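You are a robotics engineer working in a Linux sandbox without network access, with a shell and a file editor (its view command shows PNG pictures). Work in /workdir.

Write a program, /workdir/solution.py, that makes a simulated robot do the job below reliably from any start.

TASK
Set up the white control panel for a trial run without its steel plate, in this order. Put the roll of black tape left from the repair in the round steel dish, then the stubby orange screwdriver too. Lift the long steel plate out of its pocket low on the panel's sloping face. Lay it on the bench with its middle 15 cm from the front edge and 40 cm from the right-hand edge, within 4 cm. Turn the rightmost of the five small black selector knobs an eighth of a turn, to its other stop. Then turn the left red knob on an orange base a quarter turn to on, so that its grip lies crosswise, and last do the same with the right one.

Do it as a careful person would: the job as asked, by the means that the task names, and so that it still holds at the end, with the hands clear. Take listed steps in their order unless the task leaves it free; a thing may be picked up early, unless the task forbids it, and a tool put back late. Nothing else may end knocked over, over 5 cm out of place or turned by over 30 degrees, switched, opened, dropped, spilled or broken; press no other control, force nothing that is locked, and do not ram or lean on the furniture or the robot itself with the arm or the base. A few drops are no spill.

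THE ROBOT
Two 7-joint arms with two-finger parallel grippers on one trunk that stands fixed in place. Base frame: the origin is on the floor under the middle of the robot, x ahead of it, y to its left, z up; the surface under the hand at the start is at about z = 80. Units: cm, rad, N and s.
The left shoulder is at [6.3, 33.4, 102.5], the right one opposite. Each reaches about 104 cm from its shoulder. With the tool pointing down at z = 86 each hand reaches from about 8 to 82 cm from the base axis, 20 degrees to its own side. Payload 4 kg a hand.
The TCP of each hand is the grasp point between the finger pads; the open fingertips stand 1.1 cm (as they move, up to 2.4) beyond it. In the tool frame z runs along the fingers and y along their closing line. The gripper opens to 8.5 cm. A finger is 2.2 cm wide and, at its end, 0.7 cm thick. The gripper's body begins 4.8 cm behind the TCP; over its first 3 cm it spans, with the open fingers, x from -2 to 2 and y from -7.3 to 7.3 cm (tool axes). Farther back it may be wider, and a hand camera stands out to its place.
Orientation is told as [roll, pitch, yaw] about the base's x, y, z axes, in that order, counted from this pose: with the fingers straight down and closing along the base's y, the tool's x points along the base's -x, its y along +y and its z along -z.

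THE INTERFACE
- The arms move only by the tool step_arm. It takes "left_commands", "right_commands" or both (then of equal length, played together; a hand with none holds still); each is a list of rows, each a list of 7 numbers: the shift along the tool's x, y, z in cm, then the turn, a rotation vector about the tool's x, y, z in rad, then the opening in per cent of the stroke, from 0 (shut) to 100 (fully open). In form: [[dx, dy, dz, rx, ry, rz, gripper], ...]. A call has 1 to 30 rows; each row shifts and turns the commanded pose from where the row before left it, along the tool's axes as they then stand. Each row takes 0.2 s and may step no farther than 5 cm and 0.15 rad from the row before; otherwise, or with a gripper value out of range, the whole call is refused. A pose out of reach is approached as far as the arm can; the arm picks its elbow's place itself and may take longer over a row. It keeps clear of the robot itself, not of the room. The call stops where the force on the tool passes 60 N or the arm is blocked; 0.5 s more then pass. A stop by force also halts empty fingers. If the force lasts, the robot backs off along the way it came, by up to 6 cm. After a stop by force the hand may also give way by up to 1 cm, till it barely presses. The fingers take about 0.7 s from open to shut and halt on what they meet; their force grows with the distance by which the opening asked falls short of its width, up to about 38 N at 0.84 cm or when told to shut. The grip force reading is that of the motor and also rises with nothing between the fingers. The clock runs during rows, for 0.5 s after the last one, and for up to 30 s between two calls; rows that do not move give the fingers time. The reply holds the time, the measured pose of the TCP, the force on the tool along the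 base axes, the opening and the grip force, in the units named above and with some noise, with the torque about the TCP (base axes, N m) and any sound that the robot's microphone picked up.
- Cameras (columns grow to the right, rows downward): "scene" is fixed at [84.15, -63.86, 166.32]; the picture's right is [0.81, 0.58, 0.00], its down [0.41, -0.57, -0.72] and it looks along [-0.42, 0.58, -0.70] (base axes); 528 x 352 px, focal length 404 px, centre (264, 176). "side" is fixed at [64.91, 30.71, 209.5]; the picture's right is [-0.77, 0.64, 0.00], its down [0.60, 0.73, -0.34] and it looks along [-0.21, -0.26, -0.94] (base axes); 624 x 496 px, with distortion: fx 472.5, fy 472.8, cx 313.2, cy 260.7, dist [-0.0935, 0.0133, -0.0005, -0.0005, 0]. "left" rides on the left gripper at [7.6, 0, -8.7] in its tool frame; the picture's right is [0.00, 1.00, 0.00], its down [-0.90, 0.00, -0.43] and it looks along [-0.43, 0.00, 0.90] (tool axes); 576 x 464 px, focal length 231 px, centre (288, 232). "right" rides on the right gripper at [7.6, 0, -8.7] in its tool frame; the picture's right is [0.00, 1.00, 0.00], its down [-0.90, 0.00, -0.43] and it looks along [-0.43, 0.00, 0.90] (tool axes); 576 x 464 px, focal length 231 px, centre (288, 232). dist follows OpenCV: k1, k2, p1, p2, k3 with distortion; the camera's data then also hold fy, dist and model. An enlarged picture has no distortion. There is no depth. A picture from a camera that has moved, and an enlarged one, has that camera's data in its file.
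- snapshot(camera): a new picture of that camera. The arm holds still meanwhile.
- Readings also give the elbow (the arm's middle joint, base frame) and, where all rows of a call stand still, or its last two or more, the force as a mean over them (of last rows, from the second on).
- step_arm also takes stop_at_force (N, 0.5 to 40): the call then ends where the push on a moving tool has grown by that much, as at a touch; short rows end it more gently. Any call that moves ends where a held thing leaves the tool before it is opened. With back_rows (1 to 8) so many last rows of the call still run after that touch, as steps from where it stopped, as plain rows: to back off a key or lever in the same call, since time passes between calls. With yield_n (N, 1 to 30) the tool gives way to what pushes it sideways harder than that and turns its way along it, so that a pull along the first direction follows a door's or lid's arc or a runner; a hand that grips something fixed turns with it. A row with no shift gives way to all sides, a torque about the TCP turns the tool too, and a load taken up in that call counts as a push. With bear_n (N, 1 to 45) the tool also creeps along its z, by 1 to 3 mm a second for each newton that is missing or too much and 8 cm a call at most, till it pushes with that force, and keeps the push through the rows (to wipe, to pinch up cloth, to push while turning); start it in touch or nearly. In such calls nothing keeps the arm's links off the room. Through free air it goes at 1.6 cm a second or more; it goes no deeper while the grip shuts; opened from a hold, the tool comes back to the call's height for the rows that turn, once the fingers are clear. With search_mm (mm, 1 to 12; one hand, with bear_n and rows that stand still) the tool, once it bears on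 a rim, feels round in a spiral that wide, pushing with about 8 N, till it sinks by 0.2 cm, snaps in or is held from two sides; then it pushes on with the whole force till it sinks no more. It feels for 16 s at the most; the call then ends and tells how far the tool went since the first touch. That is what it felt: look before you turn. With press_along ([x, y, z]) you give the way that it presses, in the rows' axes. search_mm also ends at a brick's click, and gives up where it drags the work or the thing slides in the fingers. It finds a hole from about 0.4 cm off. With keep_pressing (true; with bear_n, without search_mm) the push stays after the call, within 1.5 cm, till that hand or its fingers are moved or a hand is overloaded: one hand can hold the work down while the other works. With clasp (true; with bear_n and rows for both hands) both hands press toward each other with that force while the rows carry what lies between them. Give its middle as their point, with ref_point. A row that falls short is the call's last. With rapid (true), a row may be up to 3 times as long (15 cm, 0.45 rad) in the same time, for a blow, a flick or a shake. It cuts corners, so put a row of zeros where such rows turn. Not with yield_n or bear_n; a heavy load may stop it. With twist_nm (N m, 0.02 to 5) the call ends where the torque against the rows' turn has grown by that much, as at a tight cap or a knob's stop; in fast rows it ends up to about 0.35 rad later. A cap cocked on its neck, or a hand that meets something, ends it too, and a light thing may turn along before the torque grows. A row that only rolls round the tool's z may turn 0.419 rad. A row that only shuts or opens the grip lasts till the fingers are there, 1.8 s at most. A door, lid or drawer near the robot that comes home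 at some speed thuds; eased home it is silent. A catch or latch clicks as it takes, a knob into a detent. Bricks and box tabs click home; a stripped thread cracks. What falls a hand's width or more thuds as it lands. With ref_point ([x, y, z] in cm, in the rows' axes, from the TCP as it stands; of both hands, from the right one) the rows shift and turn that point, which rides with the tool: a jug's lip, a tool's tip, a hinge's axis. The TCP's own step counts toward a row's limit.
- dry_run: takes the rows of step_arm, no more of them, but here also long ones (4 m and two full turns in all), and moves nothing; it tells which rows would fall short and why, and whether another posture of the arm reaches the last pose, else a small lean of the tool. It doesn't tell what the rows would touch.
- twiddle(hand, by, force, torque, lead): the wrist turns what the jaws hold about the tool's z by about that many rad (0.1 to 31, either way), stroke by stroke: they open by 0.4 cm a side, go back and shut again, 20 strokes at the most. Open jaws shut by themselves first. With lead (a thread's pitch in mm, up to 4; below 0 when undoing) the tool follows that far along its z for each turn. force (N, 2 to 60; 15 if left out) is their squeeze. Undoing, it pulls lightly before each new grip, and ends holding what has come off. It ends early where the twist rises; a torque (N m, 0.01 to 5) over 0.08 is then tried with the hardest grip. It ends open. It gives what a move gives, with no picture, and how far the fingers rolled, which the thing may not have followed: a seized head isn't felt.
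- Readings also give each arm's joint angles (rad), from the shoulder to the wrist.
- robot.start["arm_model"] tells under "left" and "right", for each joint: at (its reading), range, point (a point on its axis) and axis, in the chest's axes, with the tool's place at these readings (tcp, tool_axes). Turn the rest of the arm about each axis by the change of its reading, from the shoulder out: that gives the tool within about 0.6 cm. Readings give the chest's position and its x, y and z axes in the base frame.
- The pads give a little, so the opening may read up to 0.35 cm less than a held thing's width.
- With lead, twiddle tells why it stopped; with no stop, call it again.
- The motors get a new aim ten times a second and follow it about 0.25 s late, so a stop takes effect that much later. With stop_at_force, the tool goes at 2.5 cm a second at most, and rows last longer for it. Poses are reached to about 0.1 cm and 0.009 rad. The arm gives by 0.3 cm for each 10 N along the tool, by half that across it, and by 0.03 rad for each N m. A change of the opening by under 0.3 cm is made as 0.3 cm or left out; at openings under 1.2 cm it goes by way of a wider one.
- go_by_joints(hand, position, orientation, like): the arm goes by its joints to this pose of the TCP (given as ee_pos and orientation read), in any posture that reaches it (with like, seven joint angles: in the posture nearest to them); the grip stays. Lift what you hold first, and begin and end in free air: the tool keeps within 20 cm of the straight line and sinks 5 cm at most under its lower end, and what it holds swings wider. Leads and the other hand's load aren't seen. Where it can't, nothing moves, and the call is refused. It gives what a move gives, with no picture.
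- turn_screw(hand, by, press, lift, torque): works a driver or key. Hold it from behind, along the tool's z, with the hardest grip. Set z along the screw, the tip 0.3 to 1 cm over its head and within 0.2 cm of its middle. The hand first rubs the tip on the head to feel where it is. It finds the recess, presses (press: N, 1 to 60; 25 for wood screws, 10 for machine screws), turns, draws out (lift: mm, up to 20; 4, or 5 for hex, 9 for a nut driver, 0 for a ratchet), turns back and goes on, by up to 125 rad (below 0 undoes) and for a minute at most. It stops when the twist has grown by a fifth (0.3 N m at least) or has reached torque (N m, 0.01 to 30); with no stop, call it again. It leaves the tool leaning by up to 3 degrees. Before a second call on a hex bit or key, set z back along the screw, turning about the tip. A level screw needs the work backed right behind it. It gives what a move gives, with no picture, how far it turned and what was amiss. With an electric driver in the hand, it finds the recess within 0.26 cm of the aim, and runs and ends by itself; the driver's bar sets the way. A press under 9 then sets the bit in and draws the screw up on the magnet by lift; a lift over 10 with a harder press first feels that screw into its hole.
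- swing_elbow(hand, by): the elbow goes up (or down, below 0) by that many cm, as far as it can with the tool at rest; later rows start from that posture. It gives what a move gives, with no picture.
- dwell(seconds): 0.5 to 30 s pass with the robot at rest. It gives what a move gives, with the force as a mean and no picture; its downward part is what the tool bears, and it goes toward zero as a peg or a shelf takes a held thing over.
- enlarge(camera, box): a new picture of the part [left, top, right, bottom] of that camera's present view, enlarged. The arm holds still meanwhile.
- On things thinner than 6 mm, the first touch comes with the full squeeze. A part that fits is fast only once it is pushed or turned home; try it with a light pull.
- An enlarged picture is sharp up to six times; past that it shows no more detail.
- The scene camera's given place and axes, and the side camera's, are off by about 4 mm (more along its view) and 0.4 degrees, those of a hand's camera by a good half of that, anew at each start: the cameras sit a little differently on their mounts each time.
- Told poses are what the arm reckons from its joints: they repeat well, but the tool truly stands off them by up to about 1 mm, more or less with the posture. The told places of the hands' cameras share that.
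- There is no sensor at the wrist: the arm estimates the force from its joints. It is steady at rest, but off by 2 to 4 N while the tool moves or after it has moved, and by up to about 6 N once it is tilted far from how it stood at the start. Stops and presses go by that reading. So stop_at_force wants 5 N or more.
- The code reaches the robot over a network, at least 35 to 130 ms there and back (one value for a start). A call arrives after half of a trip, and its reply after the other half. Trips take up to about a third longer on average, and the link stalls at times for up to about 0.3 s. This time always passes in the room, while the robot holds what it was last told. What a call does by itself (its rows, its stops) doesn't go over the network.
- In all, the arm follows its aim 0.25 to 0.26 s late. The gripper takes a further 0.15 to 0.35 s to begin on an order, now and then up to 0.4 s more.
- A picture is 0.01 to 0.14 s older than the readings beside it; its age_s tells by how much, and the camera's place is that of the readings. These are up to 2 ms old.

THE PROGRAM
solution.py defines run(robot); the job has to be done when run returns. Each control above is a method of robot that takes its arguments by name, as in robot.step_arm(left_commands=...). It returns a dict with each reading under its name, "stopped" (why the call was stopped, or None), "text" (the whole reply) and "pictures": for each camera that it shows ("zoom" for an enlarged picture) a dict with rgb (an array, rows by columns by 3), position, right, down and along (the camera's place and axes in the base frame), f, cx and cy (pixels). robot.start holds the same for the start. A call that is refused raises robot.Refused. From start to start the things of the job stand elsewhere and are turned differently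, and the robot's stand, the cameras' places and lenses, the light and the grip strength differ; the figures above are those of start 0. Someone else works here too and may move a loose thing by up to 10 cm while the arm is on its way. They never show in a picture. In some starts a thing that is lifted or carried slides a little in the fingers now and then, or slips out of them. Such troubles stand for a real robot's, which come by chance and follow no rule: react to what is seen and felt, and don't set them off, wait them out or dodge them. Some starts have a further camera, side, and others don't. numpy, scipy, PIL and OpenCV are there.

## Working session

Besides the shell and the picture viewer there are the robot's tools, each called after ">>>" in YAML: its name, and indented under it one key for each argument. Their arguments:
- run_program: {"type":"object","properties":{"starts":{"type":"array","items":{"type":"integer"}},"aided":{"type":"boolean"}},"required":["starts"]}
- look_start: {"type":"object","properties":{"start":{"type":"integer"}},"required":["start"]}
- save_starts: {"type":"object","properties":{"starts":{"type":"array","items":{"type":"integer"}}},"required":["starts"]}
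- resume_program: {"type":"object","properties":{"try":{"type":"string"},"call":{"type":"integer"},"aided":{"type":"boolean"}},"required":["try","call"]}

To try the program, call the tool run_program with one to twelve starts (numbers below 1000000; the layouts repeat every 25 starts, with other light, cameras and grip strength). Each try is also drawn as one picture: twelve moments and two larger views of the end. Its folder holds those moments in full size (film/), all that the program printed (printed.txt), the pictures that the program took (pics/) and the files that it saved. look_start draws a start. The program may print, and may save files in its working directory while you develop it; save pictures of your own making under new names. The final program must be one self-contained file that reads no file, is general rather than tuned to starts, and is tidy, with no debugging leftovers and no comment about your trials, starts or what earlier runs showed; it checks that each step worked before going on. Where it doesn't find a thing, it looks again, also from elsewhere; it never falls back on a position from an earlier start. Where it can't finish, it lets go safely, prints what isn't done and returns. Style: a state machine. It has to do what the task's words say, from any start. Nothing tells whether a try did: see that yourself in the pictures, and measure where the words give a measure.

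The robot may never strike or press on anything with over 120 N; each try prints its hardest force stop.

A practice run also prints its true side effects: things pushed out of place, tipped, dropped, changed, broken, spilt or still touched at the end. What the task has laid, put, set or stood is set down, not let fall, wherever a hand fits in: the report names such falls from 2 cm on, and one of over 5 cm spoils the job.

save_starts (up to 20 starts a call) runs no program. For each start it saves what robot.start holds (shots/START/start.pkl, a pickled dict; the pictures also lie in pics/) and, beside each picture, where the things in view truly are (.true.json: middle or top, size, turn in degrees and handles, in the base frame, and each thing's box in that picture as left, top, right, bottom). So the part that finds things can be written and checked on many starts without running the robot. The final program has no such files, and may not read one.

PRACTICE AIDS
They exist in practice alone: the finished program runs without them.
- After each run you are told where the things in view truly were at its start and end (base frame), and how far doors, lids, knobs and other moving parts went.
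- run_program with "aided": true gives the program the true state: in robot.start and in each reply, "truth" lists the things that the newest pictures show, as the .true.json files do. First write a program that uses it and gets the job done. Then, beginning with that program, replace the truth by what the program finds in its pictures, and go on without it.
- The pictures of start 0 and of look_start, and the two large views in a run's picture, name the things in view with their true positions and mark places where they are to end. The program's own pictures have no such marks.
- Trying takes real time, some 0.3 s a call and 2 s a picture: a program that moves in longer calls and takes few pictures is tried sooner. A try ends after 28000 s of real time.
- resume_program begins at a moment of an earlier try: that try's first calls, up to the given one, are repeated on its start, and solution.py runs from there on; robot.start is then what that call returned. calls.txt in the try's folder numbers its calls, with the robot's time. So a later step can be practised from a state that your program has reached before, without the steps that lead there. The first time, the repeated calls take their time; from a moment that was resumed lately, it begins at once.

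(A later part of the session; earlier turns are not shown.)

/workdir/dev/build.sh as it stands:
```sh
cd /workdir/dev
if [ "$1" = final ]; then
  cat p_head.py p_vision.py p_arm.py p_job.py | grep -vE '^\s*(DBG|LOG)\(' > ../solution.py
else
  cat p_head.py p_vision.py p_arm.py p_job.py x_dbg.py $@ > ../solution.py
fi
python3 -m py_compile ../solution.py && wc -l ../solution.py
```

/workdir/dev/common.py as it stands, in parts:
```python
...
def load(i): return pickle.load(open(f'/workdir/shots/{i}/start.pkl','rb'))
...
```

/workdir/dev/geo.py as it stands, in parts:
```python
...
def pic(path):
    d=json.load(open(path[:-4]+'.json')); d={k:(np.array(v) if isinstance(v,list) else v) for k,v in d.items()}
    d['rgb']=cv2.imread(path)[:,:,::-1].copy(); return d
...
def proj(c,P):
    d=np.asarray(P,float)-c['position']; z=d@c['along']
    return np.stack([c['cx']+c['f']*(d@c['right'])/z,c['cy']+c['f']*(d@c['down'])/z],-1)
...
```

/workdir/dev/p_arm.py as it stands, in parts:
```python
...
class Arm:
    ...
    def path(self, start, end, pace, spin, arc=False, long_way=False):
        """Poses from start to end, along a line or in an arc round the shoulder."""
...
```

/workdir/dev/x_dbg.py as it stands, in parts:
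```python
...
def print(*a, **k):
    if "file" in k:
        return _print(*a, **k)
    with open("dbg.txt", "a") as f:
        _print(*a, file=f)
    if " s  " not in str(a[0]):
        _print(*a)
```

View /tmp/a.png

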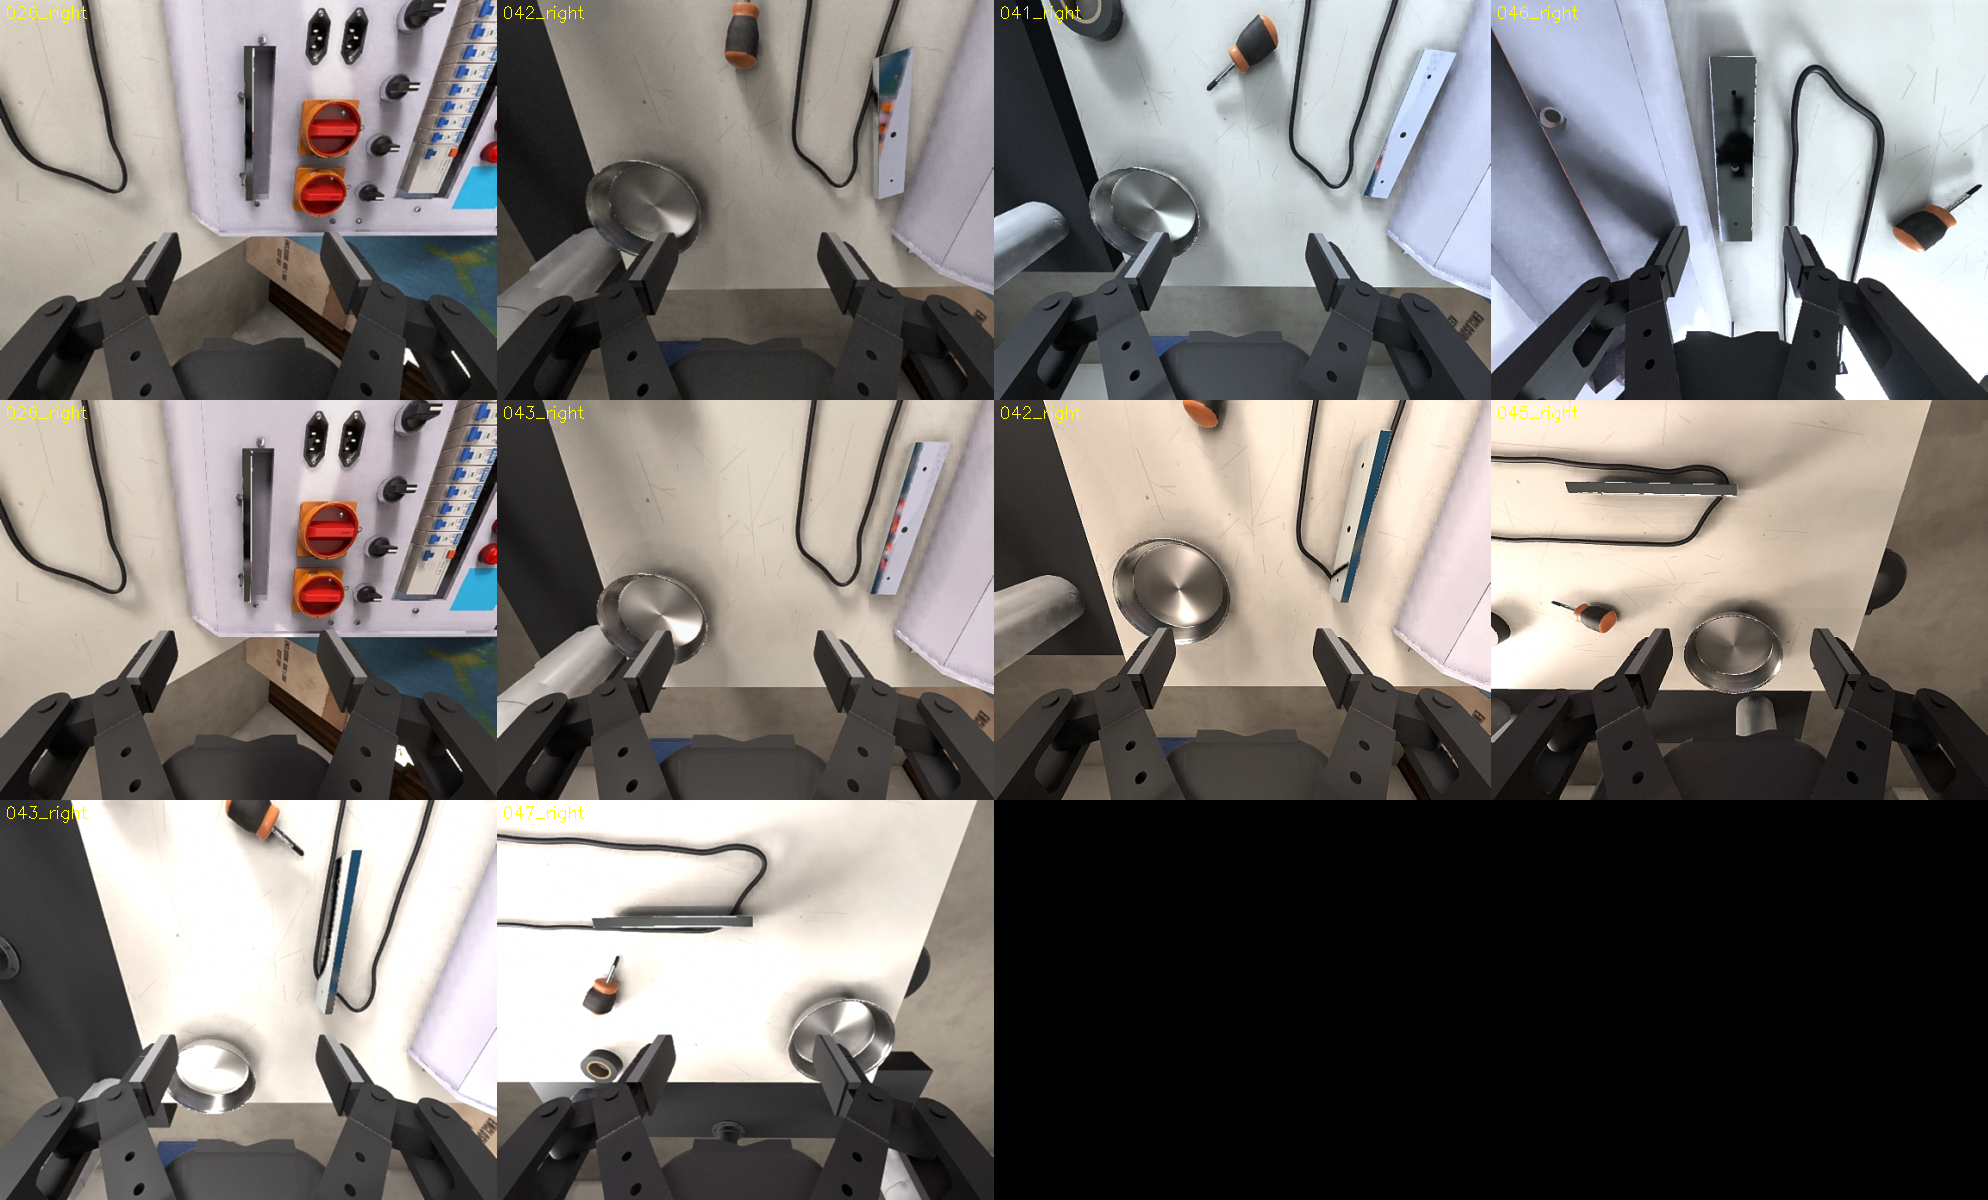

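```bash
cd /workdir; sh dev/build.sh; for s in 7; do grep -vE "drv" runs/010_start$s/dbg.txt | sed -n 1,40p | cut -c1-120; done; grep -vE "drv" runs/011_start23/dbg.txt | sed -n 1,45p | cut -c1-120
```

```text
1366 ../solution.py
   0.0 s  survey
   0.0 s  find tape
      . ~ tape ([24.09, 20.68, 80.0], 0.3, 0)
  15.1 s  pick tape
      . ~ tape ([24.07, 20.65, 80.0], 0.36, 0)
          setback: the fingers are 0.0 cm apart, not on the tape
  28.1 s  find tape
      . ~ tape ([27.13, 11.39, 80.0], 0.38, 0)
  30.5 s  pick tape
      . ~ tape ([27.08, 11.44, 80.0], 0.34, 0)
  42.1 s  put tape
      . merit [np.float64(3.14), np.float64(3.15), np.float64(3.13), np.float64(3.15)] tilt 0
      . ~ dish ([31.15, -18.87, 80.0], 0.82, 0)
      . set down at -0.07 [ 28.1  -18.41  83.65]
  54.9 s  find tape
      . ~ dish ([31.16, -18.88, 80.0], 0.87, 0)
      . ~ tape ([28.05, -18.58, 81.4], 0.3, 0)
  57.3 s  find screwdriver
      . ~ screwdriver ([37.43, 16.0, 80.0], 0.66, 149)
  61.0 s  pick screwdriver
      . ~ screwdriver ([37.56, 15.92, 80.0], 0.59, 148)
  71.4 s  put screwdriver
      . merit [np.float64(1.3), np.float64(1.29), np.float64(1.27), np.float64(1.28)] tilt 0
          setback: the right arm was stopped in row 10 (right hand): the held thing left the tool; the commanded pose is
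  78.4 s  find screwdriver
      . ~ screwdriver ([40.23, -1.55, 80.0], 0.64, 105)
  80.5 s  pick screwdriver
      . ~ dish None
      . ~ screwdriver ([40.15, -1.94, 80.0], 0.53, 105)
  91.2 s  put screwdriver
      . merit [np.float64(1.27), np.float64(1.22), np.float64(1.22), np.float64(1.28)] tilt 0
      . ~ dish ([30.56, -18.76, 80.0], 0.88, 0)
      . ~ dish ([30.56, -18.78, 80.0], 0.88, 0)
      . ~ tape ([27.55, -18.49, 81.4], 0.28, 0)
      . set down at 0.01 [ 33.79 -17.97  84.38]
 103.5 s  find screwdriver
      . ~ dish ([30.55, -18.81, 80.0], 0.82, 0)
      . ~ screwdriver ([33.5, -18.4, 81.4], 0.67, 48)
 105.8 s  find panel
      . panel 14 [56.14 25.53 18.97] 0.004 [ 0.0716 -0.1601 -0.094  -0.0003  0.0006  0.0002] 0.048
   0.0 s  survey
   0.0 s  find tape
      . ~ tape ([25.07, 34.07, 80.0], 0.32, 0)
  15.6 s  pick tape
      . ~ tape ([25.08, 34.03, 80.0], 0.36, 0)
  26.9 s  put tape
      . merit [np.float64(3.5), np.float64(3.45), np.float64(3.51), np.float64(3.43)] tilt 8
      . ~ dish ([27.38, -20.62, 80.0], 0.7, 0)
      . set down at 0.04 [ 25.4  -22.75  84.23]
  42.4 s  find tape
      . ~ dish ([27.54, -20.39, 80.0], 0.85, 0)
      . ~ tape ([25.4, -22.78, 81.4], 0.26, 0)
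  45.1 s  find screwdriver
      . ~ screwdriver ([33.7, 21.42, 80.0], 0.77, 23)
  54.1 s  pick screwdriver
      . ~ screwdriver ([33.85, 21.28, 80.0], 0.83, 22)
          setback: the left arm was stopped in row 7 (left hand): the held thing left the tool; the commanded pose is no
  69.2 s  find screwdriver
      . ~ screwdriver ([35.15, 18.37, 80.0], 0.81, 16)
  71.1 s  pick screwdriver
      . ~ screwdriver ([35.21, 18.52, 80.0], 0.82, 16)
  81.7 s  put screwdriver
      . merit [np.float64(1.5), np.float64(1.46), np.float64(1.28), np.float64(1.3)] tilt 0
      . ~ dish ([26.64, -20.29, 80.0], 0.76, 0)
      . ~ dish ([26.67, -20.27, 80.0], 0.76, 0)
      . ~ tape ([24.77, -22.91, 81.4], 0.25, 0)
      . set down at 0.02 [ 30.04 -19.17  84.29]
  96.3 s  find screwdriver
      . ~ dish ([26.64, -20.48, 80.0], 0.84, 0)
      . ~ screwdriver ([29.88, -19.26, 81.4], 0.63, -7)
  98.6 s  find panel
      . panel 15 [56.52 25.41 18.99] 0.0069 [-2.104e-01  1.321e-01  6.130e-02 -1.600e-03 -1.200e-03 -2.000e-04] 0.025
 127.3 s  find plate
 127.3 s  lift plate
      . ~ pocket ([62.3, -4.87, 93.48], 0.73, 0)
      . face at 0.11
 143.5 s  put plate
      . plate down at -0.03
 159.4 s  find plate
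      . ~ plate ([28.64, 6.43, 80.0], 0.94, 91)
 161.3 s  turn selector
      . knob [-0.01 -0.06  0.  ] 0.0 1.5
      . gap 0.84 click [0.7, -2.8, 1.8] [-0.65, -0.11, -0.01]
      . knob [-0.01 -0.02 -0.  ] 43.5 1.36
 181.3 s  turn left knob
```

>>> run_program:
  starts: [31,39,47,55,63,71,79,87]

```text
start 31: the program ran to its end; ended at 185 s after 130 calls; force stops 0; side effects: none; picture: runs/013_start31/film.png
truly, at the start (base frame, cm): insulating tape middle [33.7, 12.0, 80.9], turned 1.0 degrees; steel parts dish middle [30.8, -28.1, 82.1], turned 80.0 degrees; stubby screwdriver middle [36.9, -5.2, 81.6], turned 71.0 degrees; steel armature plate middle [68.6, -20.1, 92.0], turned -90.0 degrees; bench front strip top [32.0, 7.0, 80.0], turned -90.0 degrees; fifth selector knob middle [80.0, -28.2, 105.3], turned to 0.0 degrees (shut 0.0, open 45.0); left isolator knob middle [74.0, -19.3, 100.6], turned to 0.0 degrees (shut 0.0, open 90.0); right isolator knob middle [74.1, -27.6, 100.6], turned to 0.0 degrees (shut 0.0, open 90.0)
truly, at the end (base frame, cm): insulating tape middle [28.4, -29.2, 82.3], turned -4.0 degrees; steel parts dish middle [30.9, -28.1, 82.1], turned 81.0 degrees; stubby screwdriver middle [32.7, -27.0, 83.0], turned 144.0 degrees; steel armature plate middle [33.7, -9.1, 80.5], turned -90.0 degrees; bench front strip top [32.0, 7.0, 80.0], turned -90.0 degrees; fifth selector knob middle [80.0, -28.2, 105.3], turned to 45.0 degrees (shut 0.0, open 45.0); left isolator knob middle [74.0, -19.3, 100.5], turned to 90.0 degrees (shut 0.0, open 90.0); right isolator knob middle [74.1, -27.6, 100.6], turned to 90.0 degrees (shut 0.0, open 90.0); bolt middle [27.0, 69.0, 80.9], turned -20.0 degrees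; wing nut middle [35.0, 68.5, 81.0], turned -40.0 degrees; nut middle [41.0, 67.0, 80.4], turned -80.0 degrees; duster cloth middle [32.2, 86.8, 80.1], its own corners [[20.4, 97.5, 80.1], [21.4, 75.7, 80.2], [43.4, 76.6, 80.2], [42.4, 98.3, 80.1]], 100% lying open; sponge middle [50.0, 60.0, 81.6]; mains lead middle [51.9, 6.6, 80.5]; mains lead plug middle [53.3, 50.0, 82.5], turned -90.0 degrees; cartridge fuse middle [56.0, 66.0, 81.1], turned 0.0 degrees
truly, parts that move: fifth selector knob turns from 0 (shut) to 45 (open) degrees: 0 at the start, -0.4 to 45 on the way, 45 at the end; left isolator knob turns from 0 (shut) to 90 (open) degrees: 0 at the start, 0 to 90 on the way, 90 at the end; right isolator knob turns from 0 (shut) to 90 (open) degrees: 0 at the start, 0 to 90 on the way, 90 at the end; bench socket knob turns from -45 (shut) to 45 (open) degrees: 45 at the start, 45 to 45 on the way, 45 at the end; supply changeover knob turns from -45 (shut) to 45 (open) degrees: -45 at the start, -45 to -45 on the way, -45 at the end; second selector knob turns from 0 (shut) to 45 (open) degrees: 0 at the start, 0 to 0 on the way, 0 at the end; first selector knob turns from 0 (shut) to 45 (open) degrees: 0 at the start, 0 to 0 on the way, 0 at the end; third selector knob turns from 0 (shut) to 45 (open) degrees: 0 at the start, 0 to 0 on the way, 0 at the end
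The job is done.

start 39: the program ran to its end; ended at 241 s after 173 calls; force stops 0; side effects: none; picture: runs/013_start39/film.png
truly, at the start (base frame, cm): insulating tape middle [33.2, 7.3, 80.9], turned -26.0 degrees; steel parts dish middle [27.5, -25.7, 82.1], turned 53.0 degrees; stubby screwdriver middle [35.5, -9.6, 81.6], turned -148.0 degrees; steel armature plate middle [63.6, -15.1, 92.0], turned -90.0 degrees; bench front strip top [27.0, 12.0, 80.0], turned -90.0 degrees; fifth selector knob middle [75.0, -23.2, 105.3], turned to 0.0 degrees (shut 0.0, open 45.0); left isolator knob middle [69.0, -14.3, 100.6], turned to 0.0 degrees (shut 0.0, open 90.0); right isolator knob middle [69.1, -22.6, 100.6], turned to 0.0 degrees (shut 0.0, open 90.0); first selector knob middle [75.0, 3.6, 105.3], turned to 0.0 degrees (shut 0.0, open 45.0); second selector knob middle [75.0, -3.1, 105.3], turned to 0.0 degrees (shut 0.0, open 45.0); third selector knob middle [75.0, -9.8, 105.3], turned to 0.0 degrees (shut 0.0, open 45.0); second breaker switch middle [80.2, 2.6, 109.5], turned to -0.0 degrees (shut 0.0, open 76.0); third breaker switch middle [80.2, 0.8, 109.5], turned to -0.0 degrees (shut 0.0, open 76.0)
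truly, at the end (base frame, cm): insulating tape middle [24.5, -26.0, 82.3], turned -15.0 degrees; steel parts dish middle [27.5, -25.7, 82.1], turned 52.0 degrees; stubby screwdriver middle [29.1, -25.6, 83.0], turned -118.0 degrees; steel armature plate middle [28.5, -4.0, 80.5], turned -90.0 degrees; bench front strip top [27.0, 12.0, 80.0], turned -90.0 degrees; fifth selector knob middle [75.0, -23.2, 105.3], turned to 45.0 degrees (shut 0.0, open 45.0); left isolator knob middle [69.0, -14.3, 100.5], turned to 90.0 degrees (shut 0.0, open 90.0); right isolator knob middle [69.1, -22.6, 100.6], turned to 90.0 degrees (shut 0.0, open 90.0); bolt middle [22.0, 74.0, 80.9], turned -20.0 degrees; wing nut middle [30.0, 73.5, 81.0], turned -40.0 degrees; nut middle [36.0, 72.0, 80.4], turned -80.0 degrees; sponge middle [45.0, 65.0, 81.6]; mains lead plug middle [48.3, 55.0, 82.5], turned -90.0 degrees; cartridge fuse middle [51.0, 71.0, 81.1], turned 0.0 degrees; cartridge fuse middle [51.0, 74.2, 81.1], turned 0.0 degrees; duster cloth middle [27.2, 91.8, 80.1], its own corners [[15.4, 102.5, 80.1], [16.4, 80.7, 80.2], [38.3, 81.6, 80.2], [37.4, 103.3, 80.1]], 100% lying open
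truly, parts that move: fifth selector knob turns from 0 (shut) to 45 (open) degrees: 0 at the start, 0 to 45 on the way, 45 at the end; left isolator knob turns from 0 (shut) to 90 (open) degrees: 0 at the start, 0 to 90 on the way, 90 at the end; right isolator knob turns from 0 (shut) to 90 (open) degrees: 0 at the start, 0 to 90 on the way, 90 at the end; first selector knob turns from 0 (shut) to 45 (open) degrees: 0 at the start, 0 to 0 on the way, 0 at the end; second selector knob turns from 0 (shut) to 45 (open) degrees: 0 at the start, 0 to 0 on the way, 0 at the end; third selector knob turns from 0 (shut) to 45 (open) degrees: 0 at the start, 0 to 0 on the way, 0 at the end; second breaker switch turns from 0 (shut) to 76 (open) degrees: -0 at the start, -0 to -0 on the way, -0 at the end; third breaker switch turns from 0 (shut) to 76 (open) degrees: -0 at the start, -0 to -0 on the way, -0 at the end
          setback: the fingers met something over the tape
          setback: the left arm was stopped in row 9 (left hand): the held thing left the tool; the commanded pose is now the measured one
          setback: the left arm was stopped in row 6 (left hand): the held thing left the tool; the commanded pose is now the measured one
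The job is done.

start 47: the program ran to its end; ended at 194 s after 134 calls; force stops 0; side effects: none; picture: runs/013_start47/film.png
truly, at the start (base frame, cm): insulating tape middle [23.3, 10.1, 80.9], turned 170.0 degrees; steel parts dish middle [25.1, -23.1, 82.1], turned -132.0 degrees; stubby screwdriver middle [30.7, -1.4, 81.6], turned 164.0 degrees; steel armature plate middle [63.6, -10.1, 92.0], turned -90.0 degrees; bench front strip top [27.0, 17.0, 80.0], turned -90.0 degrees; fifth selector knob middle [75.0, -18.2, 105.3], turned to 0.0 degrees (shut 0.0, open 45.0); left isolator knob middle [69.0, -9.3, 100.6], turned to 0.0 degrees (shut 0.0, open 90.0); right isolator knob middle [69.1, -17.6, 100.6], turned to 0.0 degrees (shut 0.0, open 90.0); first selector knob middle [75.0, 8.6, 105.3], turned to 0.0 degrees (shut 0.0, open 45.0); mains lead middle [46.9, 16.6, 80.5]; second selector knob middle [75.0, 1.9, 105.3], turned to 0.0 degrees (shut 0.0, open 45.0); third selector knob middle [75.0, -4.8, 105.3], turned to 0.0 degrees (shut 0.0, open 45.0); mains lead connector middle [42.8, 29.4, 81.0], turned 0.0 degrees
truly, at the end (base frame, cm): insulating tape middle [28.0, -24.0, 82.3], turned 180.0 degrees; steel parts dish middle [25.1, -23.1, 82.1], turned -132.0 degrees; stubby screwdriver middle [24.1, -22.1, 83.0], turned 30.0 degrees; steel armature plate middle [28.4, 1.1, 80.5], turned -90.0 degrees; bench front strip top [27.0, 17.0, 80.0], turned -90.0 degrees; fifth selector knob middle [75.0, -18.2, 105.3], turned to 45.0 degrees (shut 0.0, open 45.0); left isolator knob middle [69.0, -9.3, 100.5], turned to 90.0 degrees (shut 0.0, open 90.0); right isolator knob middle [69.1, -17.6, 100.6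], turned to 90.0 degrees (shut 0.0, open 90.0); wing nut middle [30.0, 78.5, 81.0], turned -40.0 degrees; bolt middle [22.0, 79.0, 80.9], turned -20.0 degrees; nut middle [36.0, 77.0, 80.4], turned -80.0 degrees; sponge middle [45.0, 70.0, 81.6]; mains lead plug middle [48.3, 60.0, 82.5], turned -90.0 degrees; bench socket knob middle [52.0, 52.5, 83.2], turned to 45.0 degrees (shut -45.0, open 45.0); cartridge fuse middle [51.0, 76.0, 81.1], turned 0.0 degrees; cartridge fuse middle [51.0, 79.2, 81.1], turned 0.0 degrees
truly, parts that move: fifth selector knob turns from 0 (shut) to 45 (open) degrees: 0 at the start, -0.1 to 45 on the way, 45 at the end; left isolator knob turns from 0 (shut) to 90 (open) degrees: 0 at the start, 0 to 90 on the way, 90 at the end; right isolator knob turns from 0 (shut) to 90 (open) degrees: 0 at the start, 0 to 90 on the way, 90 at the end; first selector knob turns from 0 (shut) to 45 (open) degrees: 0 at the start, 0 to 0 on the way, 0 at the end; second selector knob turns from 0 (shut) to 45 (open) degrees: 0 at the start, 0 to 0 on the way, 0 at the end; third selector knob turns from 0 (shut) to 45 (open) degrees: 0 at the start, 0 to 0 on the way, 0 at the end; bench socket knob turns from -45 (shut) to 45 (open) degrees: 45 at the start, 45 to 45 on the way, 45 at the end; supply changeover knob turns from -45 (shut) to 45 (open) degrees: -45 at the start, -45 to -45 on the way, -45 at the end
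The job is done.

start 55: the program ran to its end; ended at 215 s after 141 calls; force stops 0; side effects: none; picture: runs/013_start55/film.png
truly, at the start (base frame, cm): insulating tape middle [36.5, 24.1, 80.9], turned -5.0 degrees; steel parts dish middle [22.4, -22.1, 82.1], turned 113.0 degrees; stubby screwdriver middle [23.4, 7.5, 81.6], turned -148.0 degrees; steel armature plate middle [63.6, -10.1, 92.0], turned -90.0 degrees; bench front strip top [27.0, 17.0, 80.0], turned -90.0 degrees; fifth selector knob middle [75.0, -18.2, 105.3], turned to 0.0 degrees (shut 0.0, open 45.0); left isolator knob middle [69.0, -9.3, 100.6], turned to 0.0 degrees (shut 0.0, open 90.0); right isolator knob middle [69.1, -17.6, 100.6], turned to 0.0 degrees (shut 0.0, open 90.0); mains lead middle [46.9, 16.6, 80.5]; first selector knob middle [75.0, 8.6, 105.3], turned to 0.0 degrees (shut 0.0, open 45.0); second selector knob middle [75.0, 1.9, 105.3], turned to 0.0 degrees (shut 0.0, open 45.0); mains lead connector middle [42.8, 29.4, 81.0], turned 0.0 degrees; third selector knob middle [75.0, -4.8, 105.3], turned to 0.0 degrees (shut 0.0, open 45.0)
truly, at the end (base frame, cm): insulating tape middle [19.6, -21.0, 82.3], turned 0.0 degrees; steel parts dish middle [22.4, -22.1, 82.1], turned 113.0 degrees; stubby screwdriver middle [23.6, -23.7, 83.0], turned -148.0 degrees; steel armature plate middle [28.8, 1.1, 80.5], turned -89.0 degrees; bench front strip top [27.0, 17.0, 80.0], turned -90.0 degrees; fifth selector knob middle [75.0, -18.2, 105.3], turned to 45.0 degrees (shut 0.0, open 45.0); left isolator knob middle [69.0, -9.3, 100.5], turned to 89.8 degrees (shut 0.0, open 90.0); right isolator knob middle [69.1, -17.6, 100.6], turned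 to 90.0 degrees (shut 0.0, open 90.0); wing nut middle [30.0, 78.5, 81.0], turned -40.0 degrees; bolt middle [22.0, 79.0, 80.9], turned -20.0 degrees; nut middle [36.0, 77.0, 80.4], turned -80.0 degrees; sponge middle [45.0, 70.0, 81.6]; mains lead plug middle [48.3, 60.0, 82.5], turned -90.0 degrees; bench socket knob middle [52.0, 52.5, 83.2], turned to 45.0 degrees (shut -45.0, open 45.0); cartridge fuse middle [51.0, 76.0, 81.1], turned 0.0 degrees; cartridge fuse middle [51.0, 79.2, 81.1], turned 0.0 degrees
truly, parts that move: fifth selector knob turns from 0 (shut) to 45 (open) degrees: 0 at the start, -0.2 to 45 on the way, 45 at the end; left isolator knob turns from 0 (shut) to 90 (open) degrees: 0 at the start, 0 to 90 on the way, 89.8 at the end; right isolator knob turns from 0 (shut) to 90 (open) degrees: 0 at the start, 0 to 90 on the way, 90 at the end; first selector knob turns from 0 (shut) to 45 (open) degrees: 0 at the start, 0 to 0 on the way, 0 at the end; second selector knob turns from 0 (shut) to 45 (open) degrees: 0 at the start, 0 to 0 on the way, 0 at the end; third selector knob turns from 0 (shut) to 45 (open) degrees: 0 at the start, 0 to 0 on the way, 0 at the end; bench socket knob turns from -45 (shut) to 45 (open) degrees: 45 at the start, 45 to 45 on the way, 45 at the end; fuse test button slides from 0 (shut) to 4 (open) mm: -0 at the start, -0 to -0 on the way, -0 at the end
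The job is done.

start 63: the program ran to its end; ended at 216 s after 143 calls; force stops 0; side effects: none; picture: runs/013_start63/film.png
truly, at the start (base frame, cm): insulating tape middle [39.7, 31.9, 80.9], turned -132.0 degrees; steel parts dish middle [26.4, -20.5, 82.1], turned 89.0 degrees; stubby screwdriver middle [32.0, 22.1, 81.6], turned 29.0 degrees; steel armature plate middle [68.6, -0.1, 92.0], turned -90.0 degrees; bench front strip top [32.0, 27.0, 80.0], turned -90.0 degrees; fifth selector knob middle [80.0, -8.2, 105.3], turned to 0.0 degrees (shut 0.0, open 45.0); left isolator knob middle [74.0, 0.7, 100.6], turned to 0.0 degrees (shut 0.0, open 90.0); right isolator knob middle [74.1, -7.6, 100.6], turned to 0.0 degrees (shut 0.0, open 90.0)
truly, at the end (base frame, cm): insulating tape middle [25.0, -23.2, 82.3], turned -131.0 degrees; steel parts dish middle [26.4, -20.5, 82.1], turned 89.0 degrees; stubby screwdriver middle [26.7, -18.9, 83.0], turned -179.0 degrees; steel armature plate middle [34.2, 11.2, 80.5], turned -90.0 degrees; bench front strip top [32.0, 27.0, 80.0], turned -90.0 degrees; fifth selector knob middle [80.0, -8.2, 105.3], turned to 45.0 degrees (shut 0.0, open 45.0); left isolator knob middle [74.0, 0.7, 100.5], turned to 90.0 degrees (shut 0.0, open 90.0); right isolator knob middle [74.1, -7.6, 100.6], turned to 90.0 degrees (shut 0.0, open 90.0); bolt middle [27.0, 89.0, 80.9], turned -20.0 degrees; wing nut middle [35.0, 88.5, 81.0], turned -40.0 degrees; mains lead plug middle [53.3, 70.0, 82.5], turned -90.0 degrees; sponge middle [50.0, 80.0, 81.6]; bench socket knob middle [57.0, 62.5, 83.2], turned to 45.0 degrees (shut -45.0, open 45.0); mains lead connector middle [47.8, 39.4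, 81.0], turned 0.0 degrees
truly, parts that move: fifth selector knob turns from 0 (shut) to 45 (open) degrees: 0 at the start, 0 to 45 on the way, 45 at the end; left isolator knob turns from 0 (shut) to 90 (open) degrees: 0 at the start, 0 to 90 on the way, 90 at the end; right isolator knob turns from 0 (shut) to 90 (open) degrees: 0 at the start, 0 to 90 on the way, 90 at the end; bench socket knob turns from -45 (shut) to 45 (open) degrees: 45 at the start, 45 to 45 on the way, 45 at the end; fuse test button slides from 0 (shut) to 4 (open) mm: -0 at the start, -0 to -0 on the way, -0 at the end; first selector knob turns from 0 (shut) to 45 (open) degrees: 0 at the start, 0 to 0 on the way, 0 at the end; fourth selector knob turns from 0 (shut) to 45 (open) degrees: 0 at the start, 0 to 0 on the way, 0 at the end; third selector knob turns from 0 (shut) to 45 (open) degrees: 0 at the start, 0 to 0 on the way, 0 at the end
          setback: the fingers are 0.0 cm apart, not on the tape
The job is done.

start 71: the program ran to its end; ended at 186 s after 125 calls; force stops 0; side effects: none; picture: runs/013_start71/film.png
truly, at the start (base frame, cm): insulating tape middle [27.2, 19.2, 80.9], turned 76.0 degrees; steel parts dish middle [42.4, -21.5, 82.1], turned 11.0 degrees; stubby screwdriver middle [46.0, 8.4, 81.6], turned 58.0 degrees; steel armature plate middle [73.6, -5.1, 92.0], turned -90.0 degrees; bench front strip top [37.0, 22.0, 80.0], turned -90.0 degrees; fifth selector knob middle [85.0, -13.2, 105.3], turned to 0.0 degrees (shut 0.0, open 45.0); left isolator knob middle [79.0, -4.3, 100.6], turned to 0.0 degrees (shut 0.0, open 90.0); right isolator knob middle [79.1, -12.6, 100.6], turned to 0.0 degrees (shut 0.0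, open 90.0)
truly, at the end (base frame, cm): insulating tape middle [44.7, -23.1, 82.3], turned 35.0 degrees; steel parts dish middle [42.4, -21.5, 82.1], turned 11.0 degrees; stubby screwdriver middle [40.9, -20.0, 83.0], turned 23.0 degrees; steel armature plate middle [39.4, 6.3, 80.5], turned -91.0 degrees; bench front strip top [37.0, 22.0, 80.0], turned -90.0 degrees; fifth selector knob middle [85.0, -13.2, 105.3], turned to 45.0 degrees (shut 0.0, open 45.0); left isolator knob middle [79.0, -4.3, 100.5], turned to 90.0 degrees (shut 0.0, open 90.0); right isolator knob middle [79.1, -12.6, 100.6], turned to 90.0 degrees (shut 0.0, open 90.0); bolt middle [32.0, 84.0, 80.9], turned -20.0 degrees; wing nut middle [40.0, 83.5, 81.0], turned -40.0 degrees; supply changeover knob middle [81.0, -22.1, 90.5], turned to -45.0 degrees (shut -45.0, open 45.0); sponge middle [55.0, 75.0, 81.6]; mains lead plug middle [58.3, 65.0, 82.5], turned -90.0 degrees
truly, parts that move: fifth selector knob turns from 0 (shut) to 45 (open) degrees: 0 at the start, 0 to 45 on the way, 45 at the end; left isolator knob turns from 0 (shut) to 90 (open) degrees: 0 at the start, 0 to 90 on the way, 90 at the end; right isolator knob turns from 0 (shut) to 90 (open) degrees: 0 at the start, 0 to 90 on the way, 90 at the end; supply changeover knob turns from -45 (shut) to 45 (open) degrees: -45 at the start, -45 to -45 on the way, -45 at the end; fourth selector knob turns from 0 (shut) to 45 (open) degrees: 0 at the start, 0 to 0 on the way, 0 at the end; third selector knob turns from 0 (shut) to 45 (open) degrees: 0 at the start, 0 to 0 on the way, 0 at the end; second selector knob turns from 0 (shut) to 45 (open) degrees: 0 at the start, 0 to 0 on the way, 0 at the end; first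 selector knob turns from 0 (shut) to 45 (open) degrees: 0 at the start, 0 to 0 on the way, 0 at the end
The job is done.

start 79: the program ran to its end; ended at 180 s after 124 calls; force stops 0; side effects: none; picture: runs/013_start79/film.png
truly, at the start (base frame, cm): insulating tape middle [29.4, -2.1, 80.9], turned 79.0 degrees; steel parts dish middle [32.0, -26.1, 82.1], turned 84.0 degrees; stubby screwdriver middle [44.9, -7.1, 81.6], turned -141.0 degrees; steel armature plate middle [73.6, -15.1, 92.0], turned -90.0 degrees; bench front strip top [37.0, 12.0, 80.0], turned -90.0 degrees; fifth selector knob middle [85.0, -23.2, 105.3], turned to 0.0 degrees (shut 0.0, open 45.0); left isolator knob middle [79.0, -14.3, 100.6], turned to 0.0 degrees (shut 0.0, open 90.0); right isolator knob middle [79.1, -22.6, 100.6], turned to 0.0 degrees (shut 0.0, open 90.0); first selector knob middle [85.0, 3.6, 105.3], turned to 0.0 degrees (shut 0.0, open 45.0); second selector knob middle [85.0, -3.1, 105.3], turned to 0.0 degrees (shut 0.0, open 45.0); mains lead middle [56.9, 11.6, 80.5]; third selector knob middle [85.0, -9.8, 105.3], turned to 0.0 degrees (shut 0.0, open 45.0)
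truly, at the end (base frame, cm): insulating tape middle [29.3, -25.2, 82.3], turned 56.0 degrees; steel parts dish middle [32.0, -26.1, 82.1], turned 84.0 degrees; stubby screwdriver middle [33.5, -27.1, 83.0], turned -140.0 degrees; steel armature plate middle [39.1, -4.0, 80.5], turned -89.0 degrees; bench front strip top [37.0, 12.0, 80.0], turned -90.0 degrees; fifth selector knob middle [85.0, -23.2, 105.3], turned to 45.0 degrees (shut 0.0, open 45.0); left isolator knob middle [79.0, -14.3, 100.5], turned to 89.8 degrees (shut 0.0, open 90.0); right isolator knob middle [79.1, -22.6, 100.6], turned to 90.0 degrees (shut 0.0, open 90.0); bolt middle [32.0, 74.0, 80.9], turned -20.0 degrees; wing nut middle [40.0, 73.5, 81.0], turned -40.0 degrees; nut middle [46.0, 72.0, 80.4], turned -80.0 degrees; sponge middle [55.0, 65.0, 81.6]; duster cloth middle [37.2, 91.8, 80.1], its own corners [[25.4, 102.5, 80.1], [26.4, 80.7, 80.2], [48.4, 81.6, 80.2], [47.4, 103.3, 80.1]], 100% lying open; mains lead plug middle [58.3, 55.0, 82.5], turned -90.0 degrees
truly, parts that move: fifth selector knob turns from 0 (shut) to 45 (open) degrees: 0 at the start, 0 to 45 on the way, 45 at the end; left isolator knob turns from 0 (shut) to 90 (open) degrees: 0 at the start, 0 to 90 on the way, 89.8 at the end; right isolator knob turns from 0 (shut) to 90 (open) degrees: 0 at the start, 0 to 90 on the way, 90 at the end; first selector knob turns from 0 (shut) to 45 (open) degrees: 0 at the start, 0 to 0 on the way, 0 at the end; second selector knob turns from 0 (shut) to 45 (open) degrees: 0 at the start, 0 to 0 on the way, 0 at the end; third selector knob turns from 0 (shut) to 45 (open) degrees: 0 at the start, 0 to 0 on the way, 0 at the end; supply changeover knob turns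 from -45 (shut) to 45 (open) degrees: -45 at the start, -45 to -45 on the way, -45 at the end; fourth selector knob turns from 0 (shut) to 45 (open) degrees: 0 at the start, 0 to 0 on the way, 0 at the end
The job is done.

start 87: the program ran to its end; ended at 180 s after 124 calls; force stops 0; side effects: none; picture: runs/013_start87/film.png
truly, at the start (base frame, cm): insulating tape middle [30.2, 25.3, 80.9], turned -92.0 degrees; steel parts dish middle [33.4, -14.7, 82.1], turned 147.0 degrees; stubby screwdriver middle [42.0, 5.3, 81.6], turned -70.0 degrees; steel armature plate middle [73.6, -5.1, 92.0], turned -90.0 degrees; bench front strip top [37.0, 22.0, 80.0], turned -90.0 degrees; fifth selector knob middle [85.0, -13.2, 105.3], turned to 0.0 degrees (shut 0.0, open 45.0); left isolator knob middle [79.0, -4.3, 100.6], turned to 0.0 degrees (shut 0.0, open 90.0); right isolator knob middle [79.1, -12.6, 100.6], turned to 0.0 degrees (shut 0.0, open 90.0)
truly, at the end (base frame, cm): insulating tape middle [30.8, -13.5, 82.3], turned -112.0 degrees; steel parts dish middle [33.4, -14.7, 82.1], turned 147.0 degrees; stubby screwdriver middle [34.9, -16.1, 83.0], turned -140.0 degrees; steel armature plate middle [38.8, 6.5, 80.5], turned -90.0 degrees; bench front strip top [37.0, 22.0, 80.0], turned -90.0 degrees; fifth selector knob middle [85.0, -13.2, 105.3], turned to 45.0 degrees (shut 0.0, open 45.0); left isolator knob middle [79.0, -4.3, 100.5], turned to 90.0 degrees (shut 0.0, open 90.0); right isolator knob middle [79.1, -12.6, 100.6], turned to 90.0 degrees (shut 0.0, open 90.0); bolt middle [32.0, 84.0, 80.9], turned -20.0 degrees; sponge middle [55.0, 75.0, 81.6]; mains lead plug middle [58.3, 65.0, 82.5],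 turned -90.0 degrees
truly, parts that move: fifth selector knob turns from 0 (shut) to 45 (open) degrees: 0 at the start, -0.1 to 45 on the way, 45 at the end; left isolator knob turns from 0 (shut) to 90 (open) degrees: 0 at the start, 0 to 90 on the way, 90 at the end; right isolator knob turns from 0 (shut) to 90 (open) degrees: 0 at the start, 0 to 90 on the way, 90 at the end; bench socket knob turns from -45 (shut) to 45 (open) degrees: 45 at the start, 45 to 45 on the way, 45 at the end; supply changeover knob turns from -45 (shut) to 45 (open) degrees: -45 at the start, -45 to -45 on the way, -45 at the end; second selector knob turns from 0 (shut) to 45 (open) degrees: 0 at the start, 0 to 0 on the way, 0 at the end; third selector knob turns from 0 (shut) to 45 (open) degrees: 0 at the start, 0 to 0 on the way, 0 at the end; first selector knob turns from 0 (shut) to 45 (open) degrees: 0 at the start, 0 to 0 on the way, 0 at the end
The job is done.
```

```bash
cd /workdir; grep -vE "drv|merit" runs/013_start39/dbg.txt | sed -n 1,32p | cut -c1-130; cat dev/geo.py | head -40; cat dev/common.py; python - <<'E'
import json
t=json.load(open('shots/0/pics/000_scene.true.json'))
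for o in (t if isinstance(t,list) else t.get('things',t)):
    s=json.dumps(o)
    if any(k in s for k in ('lead','panel','plate')): print(s[:420])
E
```

```text
   0.0 s  survey
   0.0 s  find tape
      . ~ tape ([33.58, 7.14, 80.0], 0.33, 0)
  13.6 s  pick tape
      . ~ tape ([33.61, 7.19, 80.0], 0.39, 0)
          setback: the fingers met something over the tape
  25.9 s  find tape
      . ~ tape ([34.42, 14.75, 80.0], 0.32, 0)
  28.5 s  pick tape
      . ~ tape ([34.49, 14.83, 80.0], 0.35, 0)
  40.1 s  put tape
          setback: the left arm was stopped in row 9 (left hand): the held thing left the tool; the commanded pose is now the meas
  48.3 s  find tape
      . ~ tape ([37.55, 0.87, 80.0], 0.33, 0)
  50.1 s  pick tape
      . ~ tape ([37.55, 0.84, 80.0], 0.4, 0)
  61.1 s  put tape
      . ~ dish ([27.67, -26.08, 80.0], 0.73, 0)
      . set down at -0.01 [ 24.8  -26.07  83.83]
  73.5 s  find tape
      . ~ dish ([27.92, -25.89, 80.0], 0.82, 0)
      . ~ tape ([24.77, -26.25, 81.4], 0.32, 0)
  75.9 s  find screwdriver
      . ~ dish ([27.99, -25.51, 80.0], 0.58, 0)
      . ~ screwdriver ([37.92, -8.46, 80.0], 0.76, 31)
  78.6 s  pick screwdriver
      . ~ dish None
      . ~ screwdriver ([37.93, -8.25, 80.0], 0.66, 34)
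  89.2 s  put screwdriver
          setback: the left arm was stopped in row 6 (left hand): the held thing left the tool; the commanded pose is now the meas
  97.2 s  find screwdriver
      . ~ dish ([27.53, -25.61, 80.0], 0.67, 0)
import json, cv2, numpy as np
def pic(path):
    d=json.load(open(path[:-4]+'.json')); d={k:(np.array(v) if isinstance(v,list) else v) for k,v in d.items()}
    d['rgb']=cv2.imread(path)[:,:,::-1].copy(); return d
def ray(c,u,v):
    d=c['along']+c['right']*(u-c['cx'])/c['f']+c['down']*(v-c['cy'])/c['f']; return d/np.linalg.norm(d)
def proj(c,P):
    d=np.asarray(P,float)-c['position']; z=d@c['along']
    return np.stack([c['cx']+c['f']*(d@c['right'])/z,c['cy']+c['f']*(d@c['down'])/z],-1)
def tri(obs):
    A=np.zeros((3,3));b=np.zeros(3)
    for c,u,v in obs:
        d=ray(c,u,v);M=np.eye(3)-np.outer(d,d);A+=M;b+=M@c['position']
    return np.linalg.solve(A,b)
a=np.radians(44)
U=np.array([np.cos(a),0,np.sin(a)]);N=np.array([-np.sin(a),0,np.cos(a)]);Y=np.array([0,1.,0])
def pan(P): return np.array([P@U,P@Y,P@N])
def rect(c,n,u0,u1,y0,y1,s):
    us=np.arange(u1,u0,-1/s); ys=np.arange(y1,y0,-1/s)
    P=us[:,None,None]*U+ys[None,:,None]*Y+n*N
    m=proj(c,P).astype(np.float32)-0.5
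    return cv2.remap(c['rgb'],m[...,0],m[...,1],cv2.INTER_CUBIC)
def grid(c,O,A,B,ra,rb,s,label=''):
    a=np.arange(ra[0],ra[1],1/s); b=np.arange(rb[0],rb[1],1/s)
    P=np.array(O,float)+a[None,:,None]*np.array(A,float)+b[:,None,None]*np.array(B,float)
    m=proj(c,P).astype(np.float32)-0.5
    im=cv2.remap(c['rgb'],m[...,0],m[...,1],cv2.INTER_CUBIC)[:,:,::-1].copy()
    for j in range(rb[0],rb[1]+1):
        r=int((j-rb[0])*s); cv2.putText(im,str(j),(2,r+4),0,0.35,(0,255,255),1)
        for i in range(ra[0],ra[1]+1): cv2.circle(im,(int((i-ra[0])*s),r),1,(0,255,0),-1)
    for i in range(ra[0],ra[1]+1): cv2.putText(im,str(i),(int((i-ra[0])*s)-6,10),0,0.35,(0,255,255),1)
    cv2.putText(im,label,(30,30),0,0.6,(255,255,0),2)
    return im
import pickle, json, glob, os, numpy as np
def load(i): return pickle.load(open(f'/workdir/shots/{i}/start.pkl','rb'))
def truth(i):
    d={}
    for f in glob.glob(f'/workdir/shots/{i}/pics/*.true.json'):
        for t in json.load(open(f))['things']:
            d.setdefault(t['name'],t)
    return d
{"name": "steel armature plate", "centre": [63.6, -15.1, 92.0], "size": [18.0, 1.1, 3.8], "yaw": -90.0, "tilt": 44, "foot_top_z": [90.2, 93.7], "box": [286, 225, 338, 289]}
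{"name": "mains lead", "centre": [46.9, 11.6, 80.5], "corners": [[49.4, -22.2, 81.0], [45.7, 55.0, 83.5], [42.2, 54.4, 82.4], [43.1, -17.9, 80.3]], "top_z": 83.9, "box": [234, 109, 369, 276]}
{"name": "mains lead connector", "centre": [42.8, 24.4, 81.0], "size": [2.8, 2.0, 6.5], "yaw": 0.0, "tilt": 90, "foot_top_z": [80.0, 82.0], "box": [311, 153, 326, 168]}
```

View /workdir/runs/012_start4/film.png

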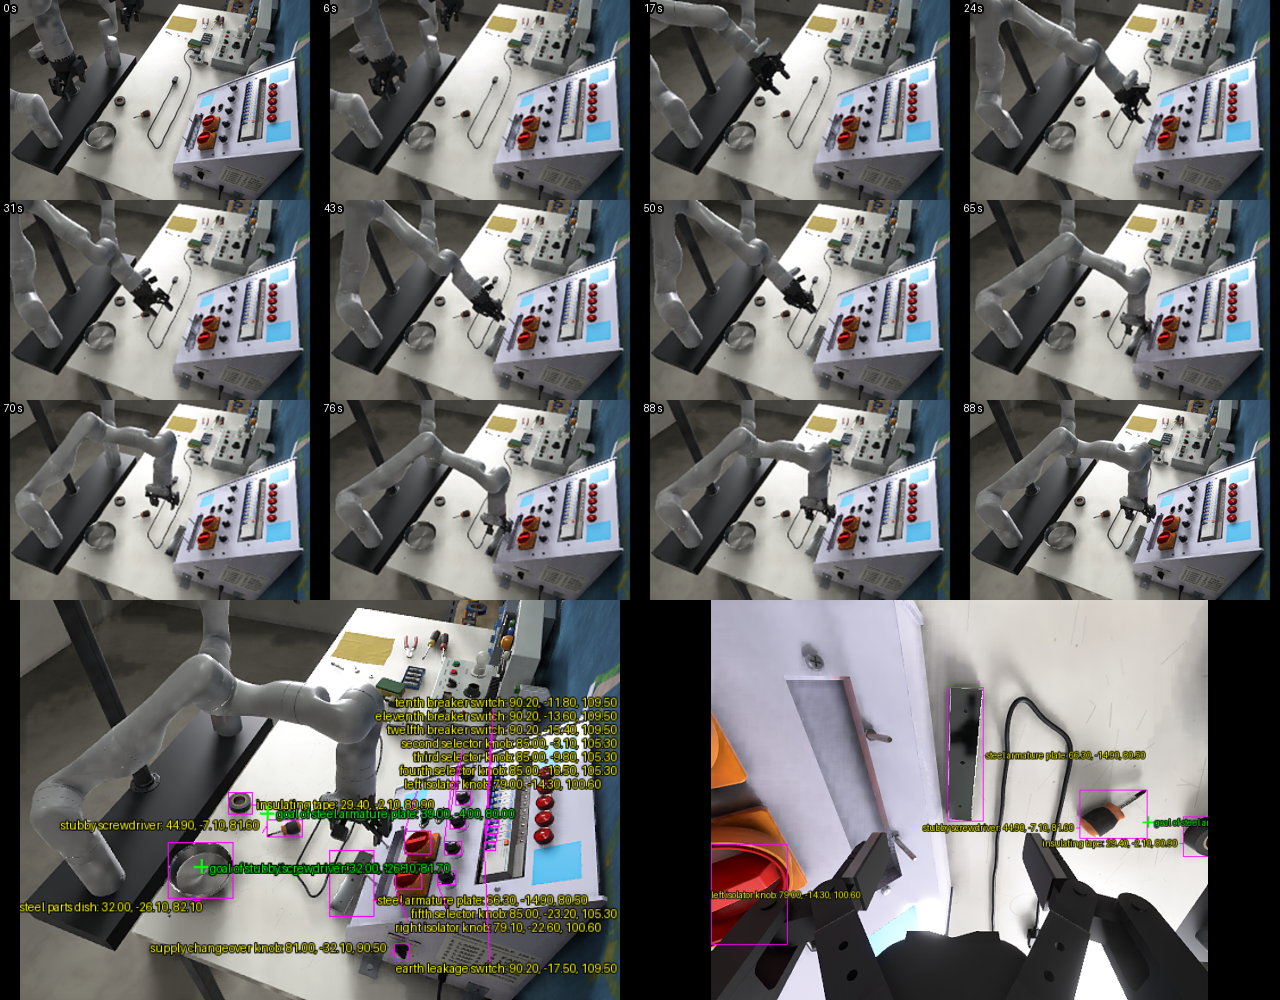

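```bash
cd /workdir; cat > /tmp/g.py <<'E'
import sys; sys.path.insert(0,'dev')
from geo import *
ims=[]
def mk(f,corner,z,lab):
    c=pic(f); s=14
    a=np.arange(24,52,1/s); b=np.arange(8,48,1/s)
    P=np.array([corner[0],corner[1],z])+a[None,:,None]*np.array([1.,0,0])+b[::-1][:,None,None]*np.array([0,1.,0])
    m=proj(c,P).astype(np.float32)-0.5
    im=cv2.remap(c['rgb'],m[...,0],m[...,1],cv2.INTER_CUBIC)[:,:,::-1].copy()
    for i in range(24,52,2):
        cv2.putText(im,str(i),((i-24)*s-6,10),0,0.35,(0,0,255),1)
        for j in range(8,48,2): cv2.circle(im,((i-24)*s,(48-j)*s),1,(0,200,0),-1)
    for j in range(8,48,2): cv2.putText(im,str(j),(2,(48-j)*s+4),0,0.35,(0,0,255),1)
    cv2.putText(im,lab+' cam %.0f %.0f %.0f'%tuple(c['position']-[corner[0],corner[1],80]),(30,30),0,0.5,(255,0,0),1)
    return im
ims=[mk('runs/012_start4/pics/041_right.png',(24,-44),80,'z0'),mk('runs/012_start4/pics/046_right.png',(24,-44),80,'z0'),
     mk('runs/012_start4/pics/041_right.png',(24,-44),87,'z7'),mk('runs/012_start4/pics/046_right.png',(24,-44),87,'z7')]
cv2.imwrite('/tmp/a.png',np.hstack(ims))
E
python /tmp/g.py
```

```text
(no output)
```

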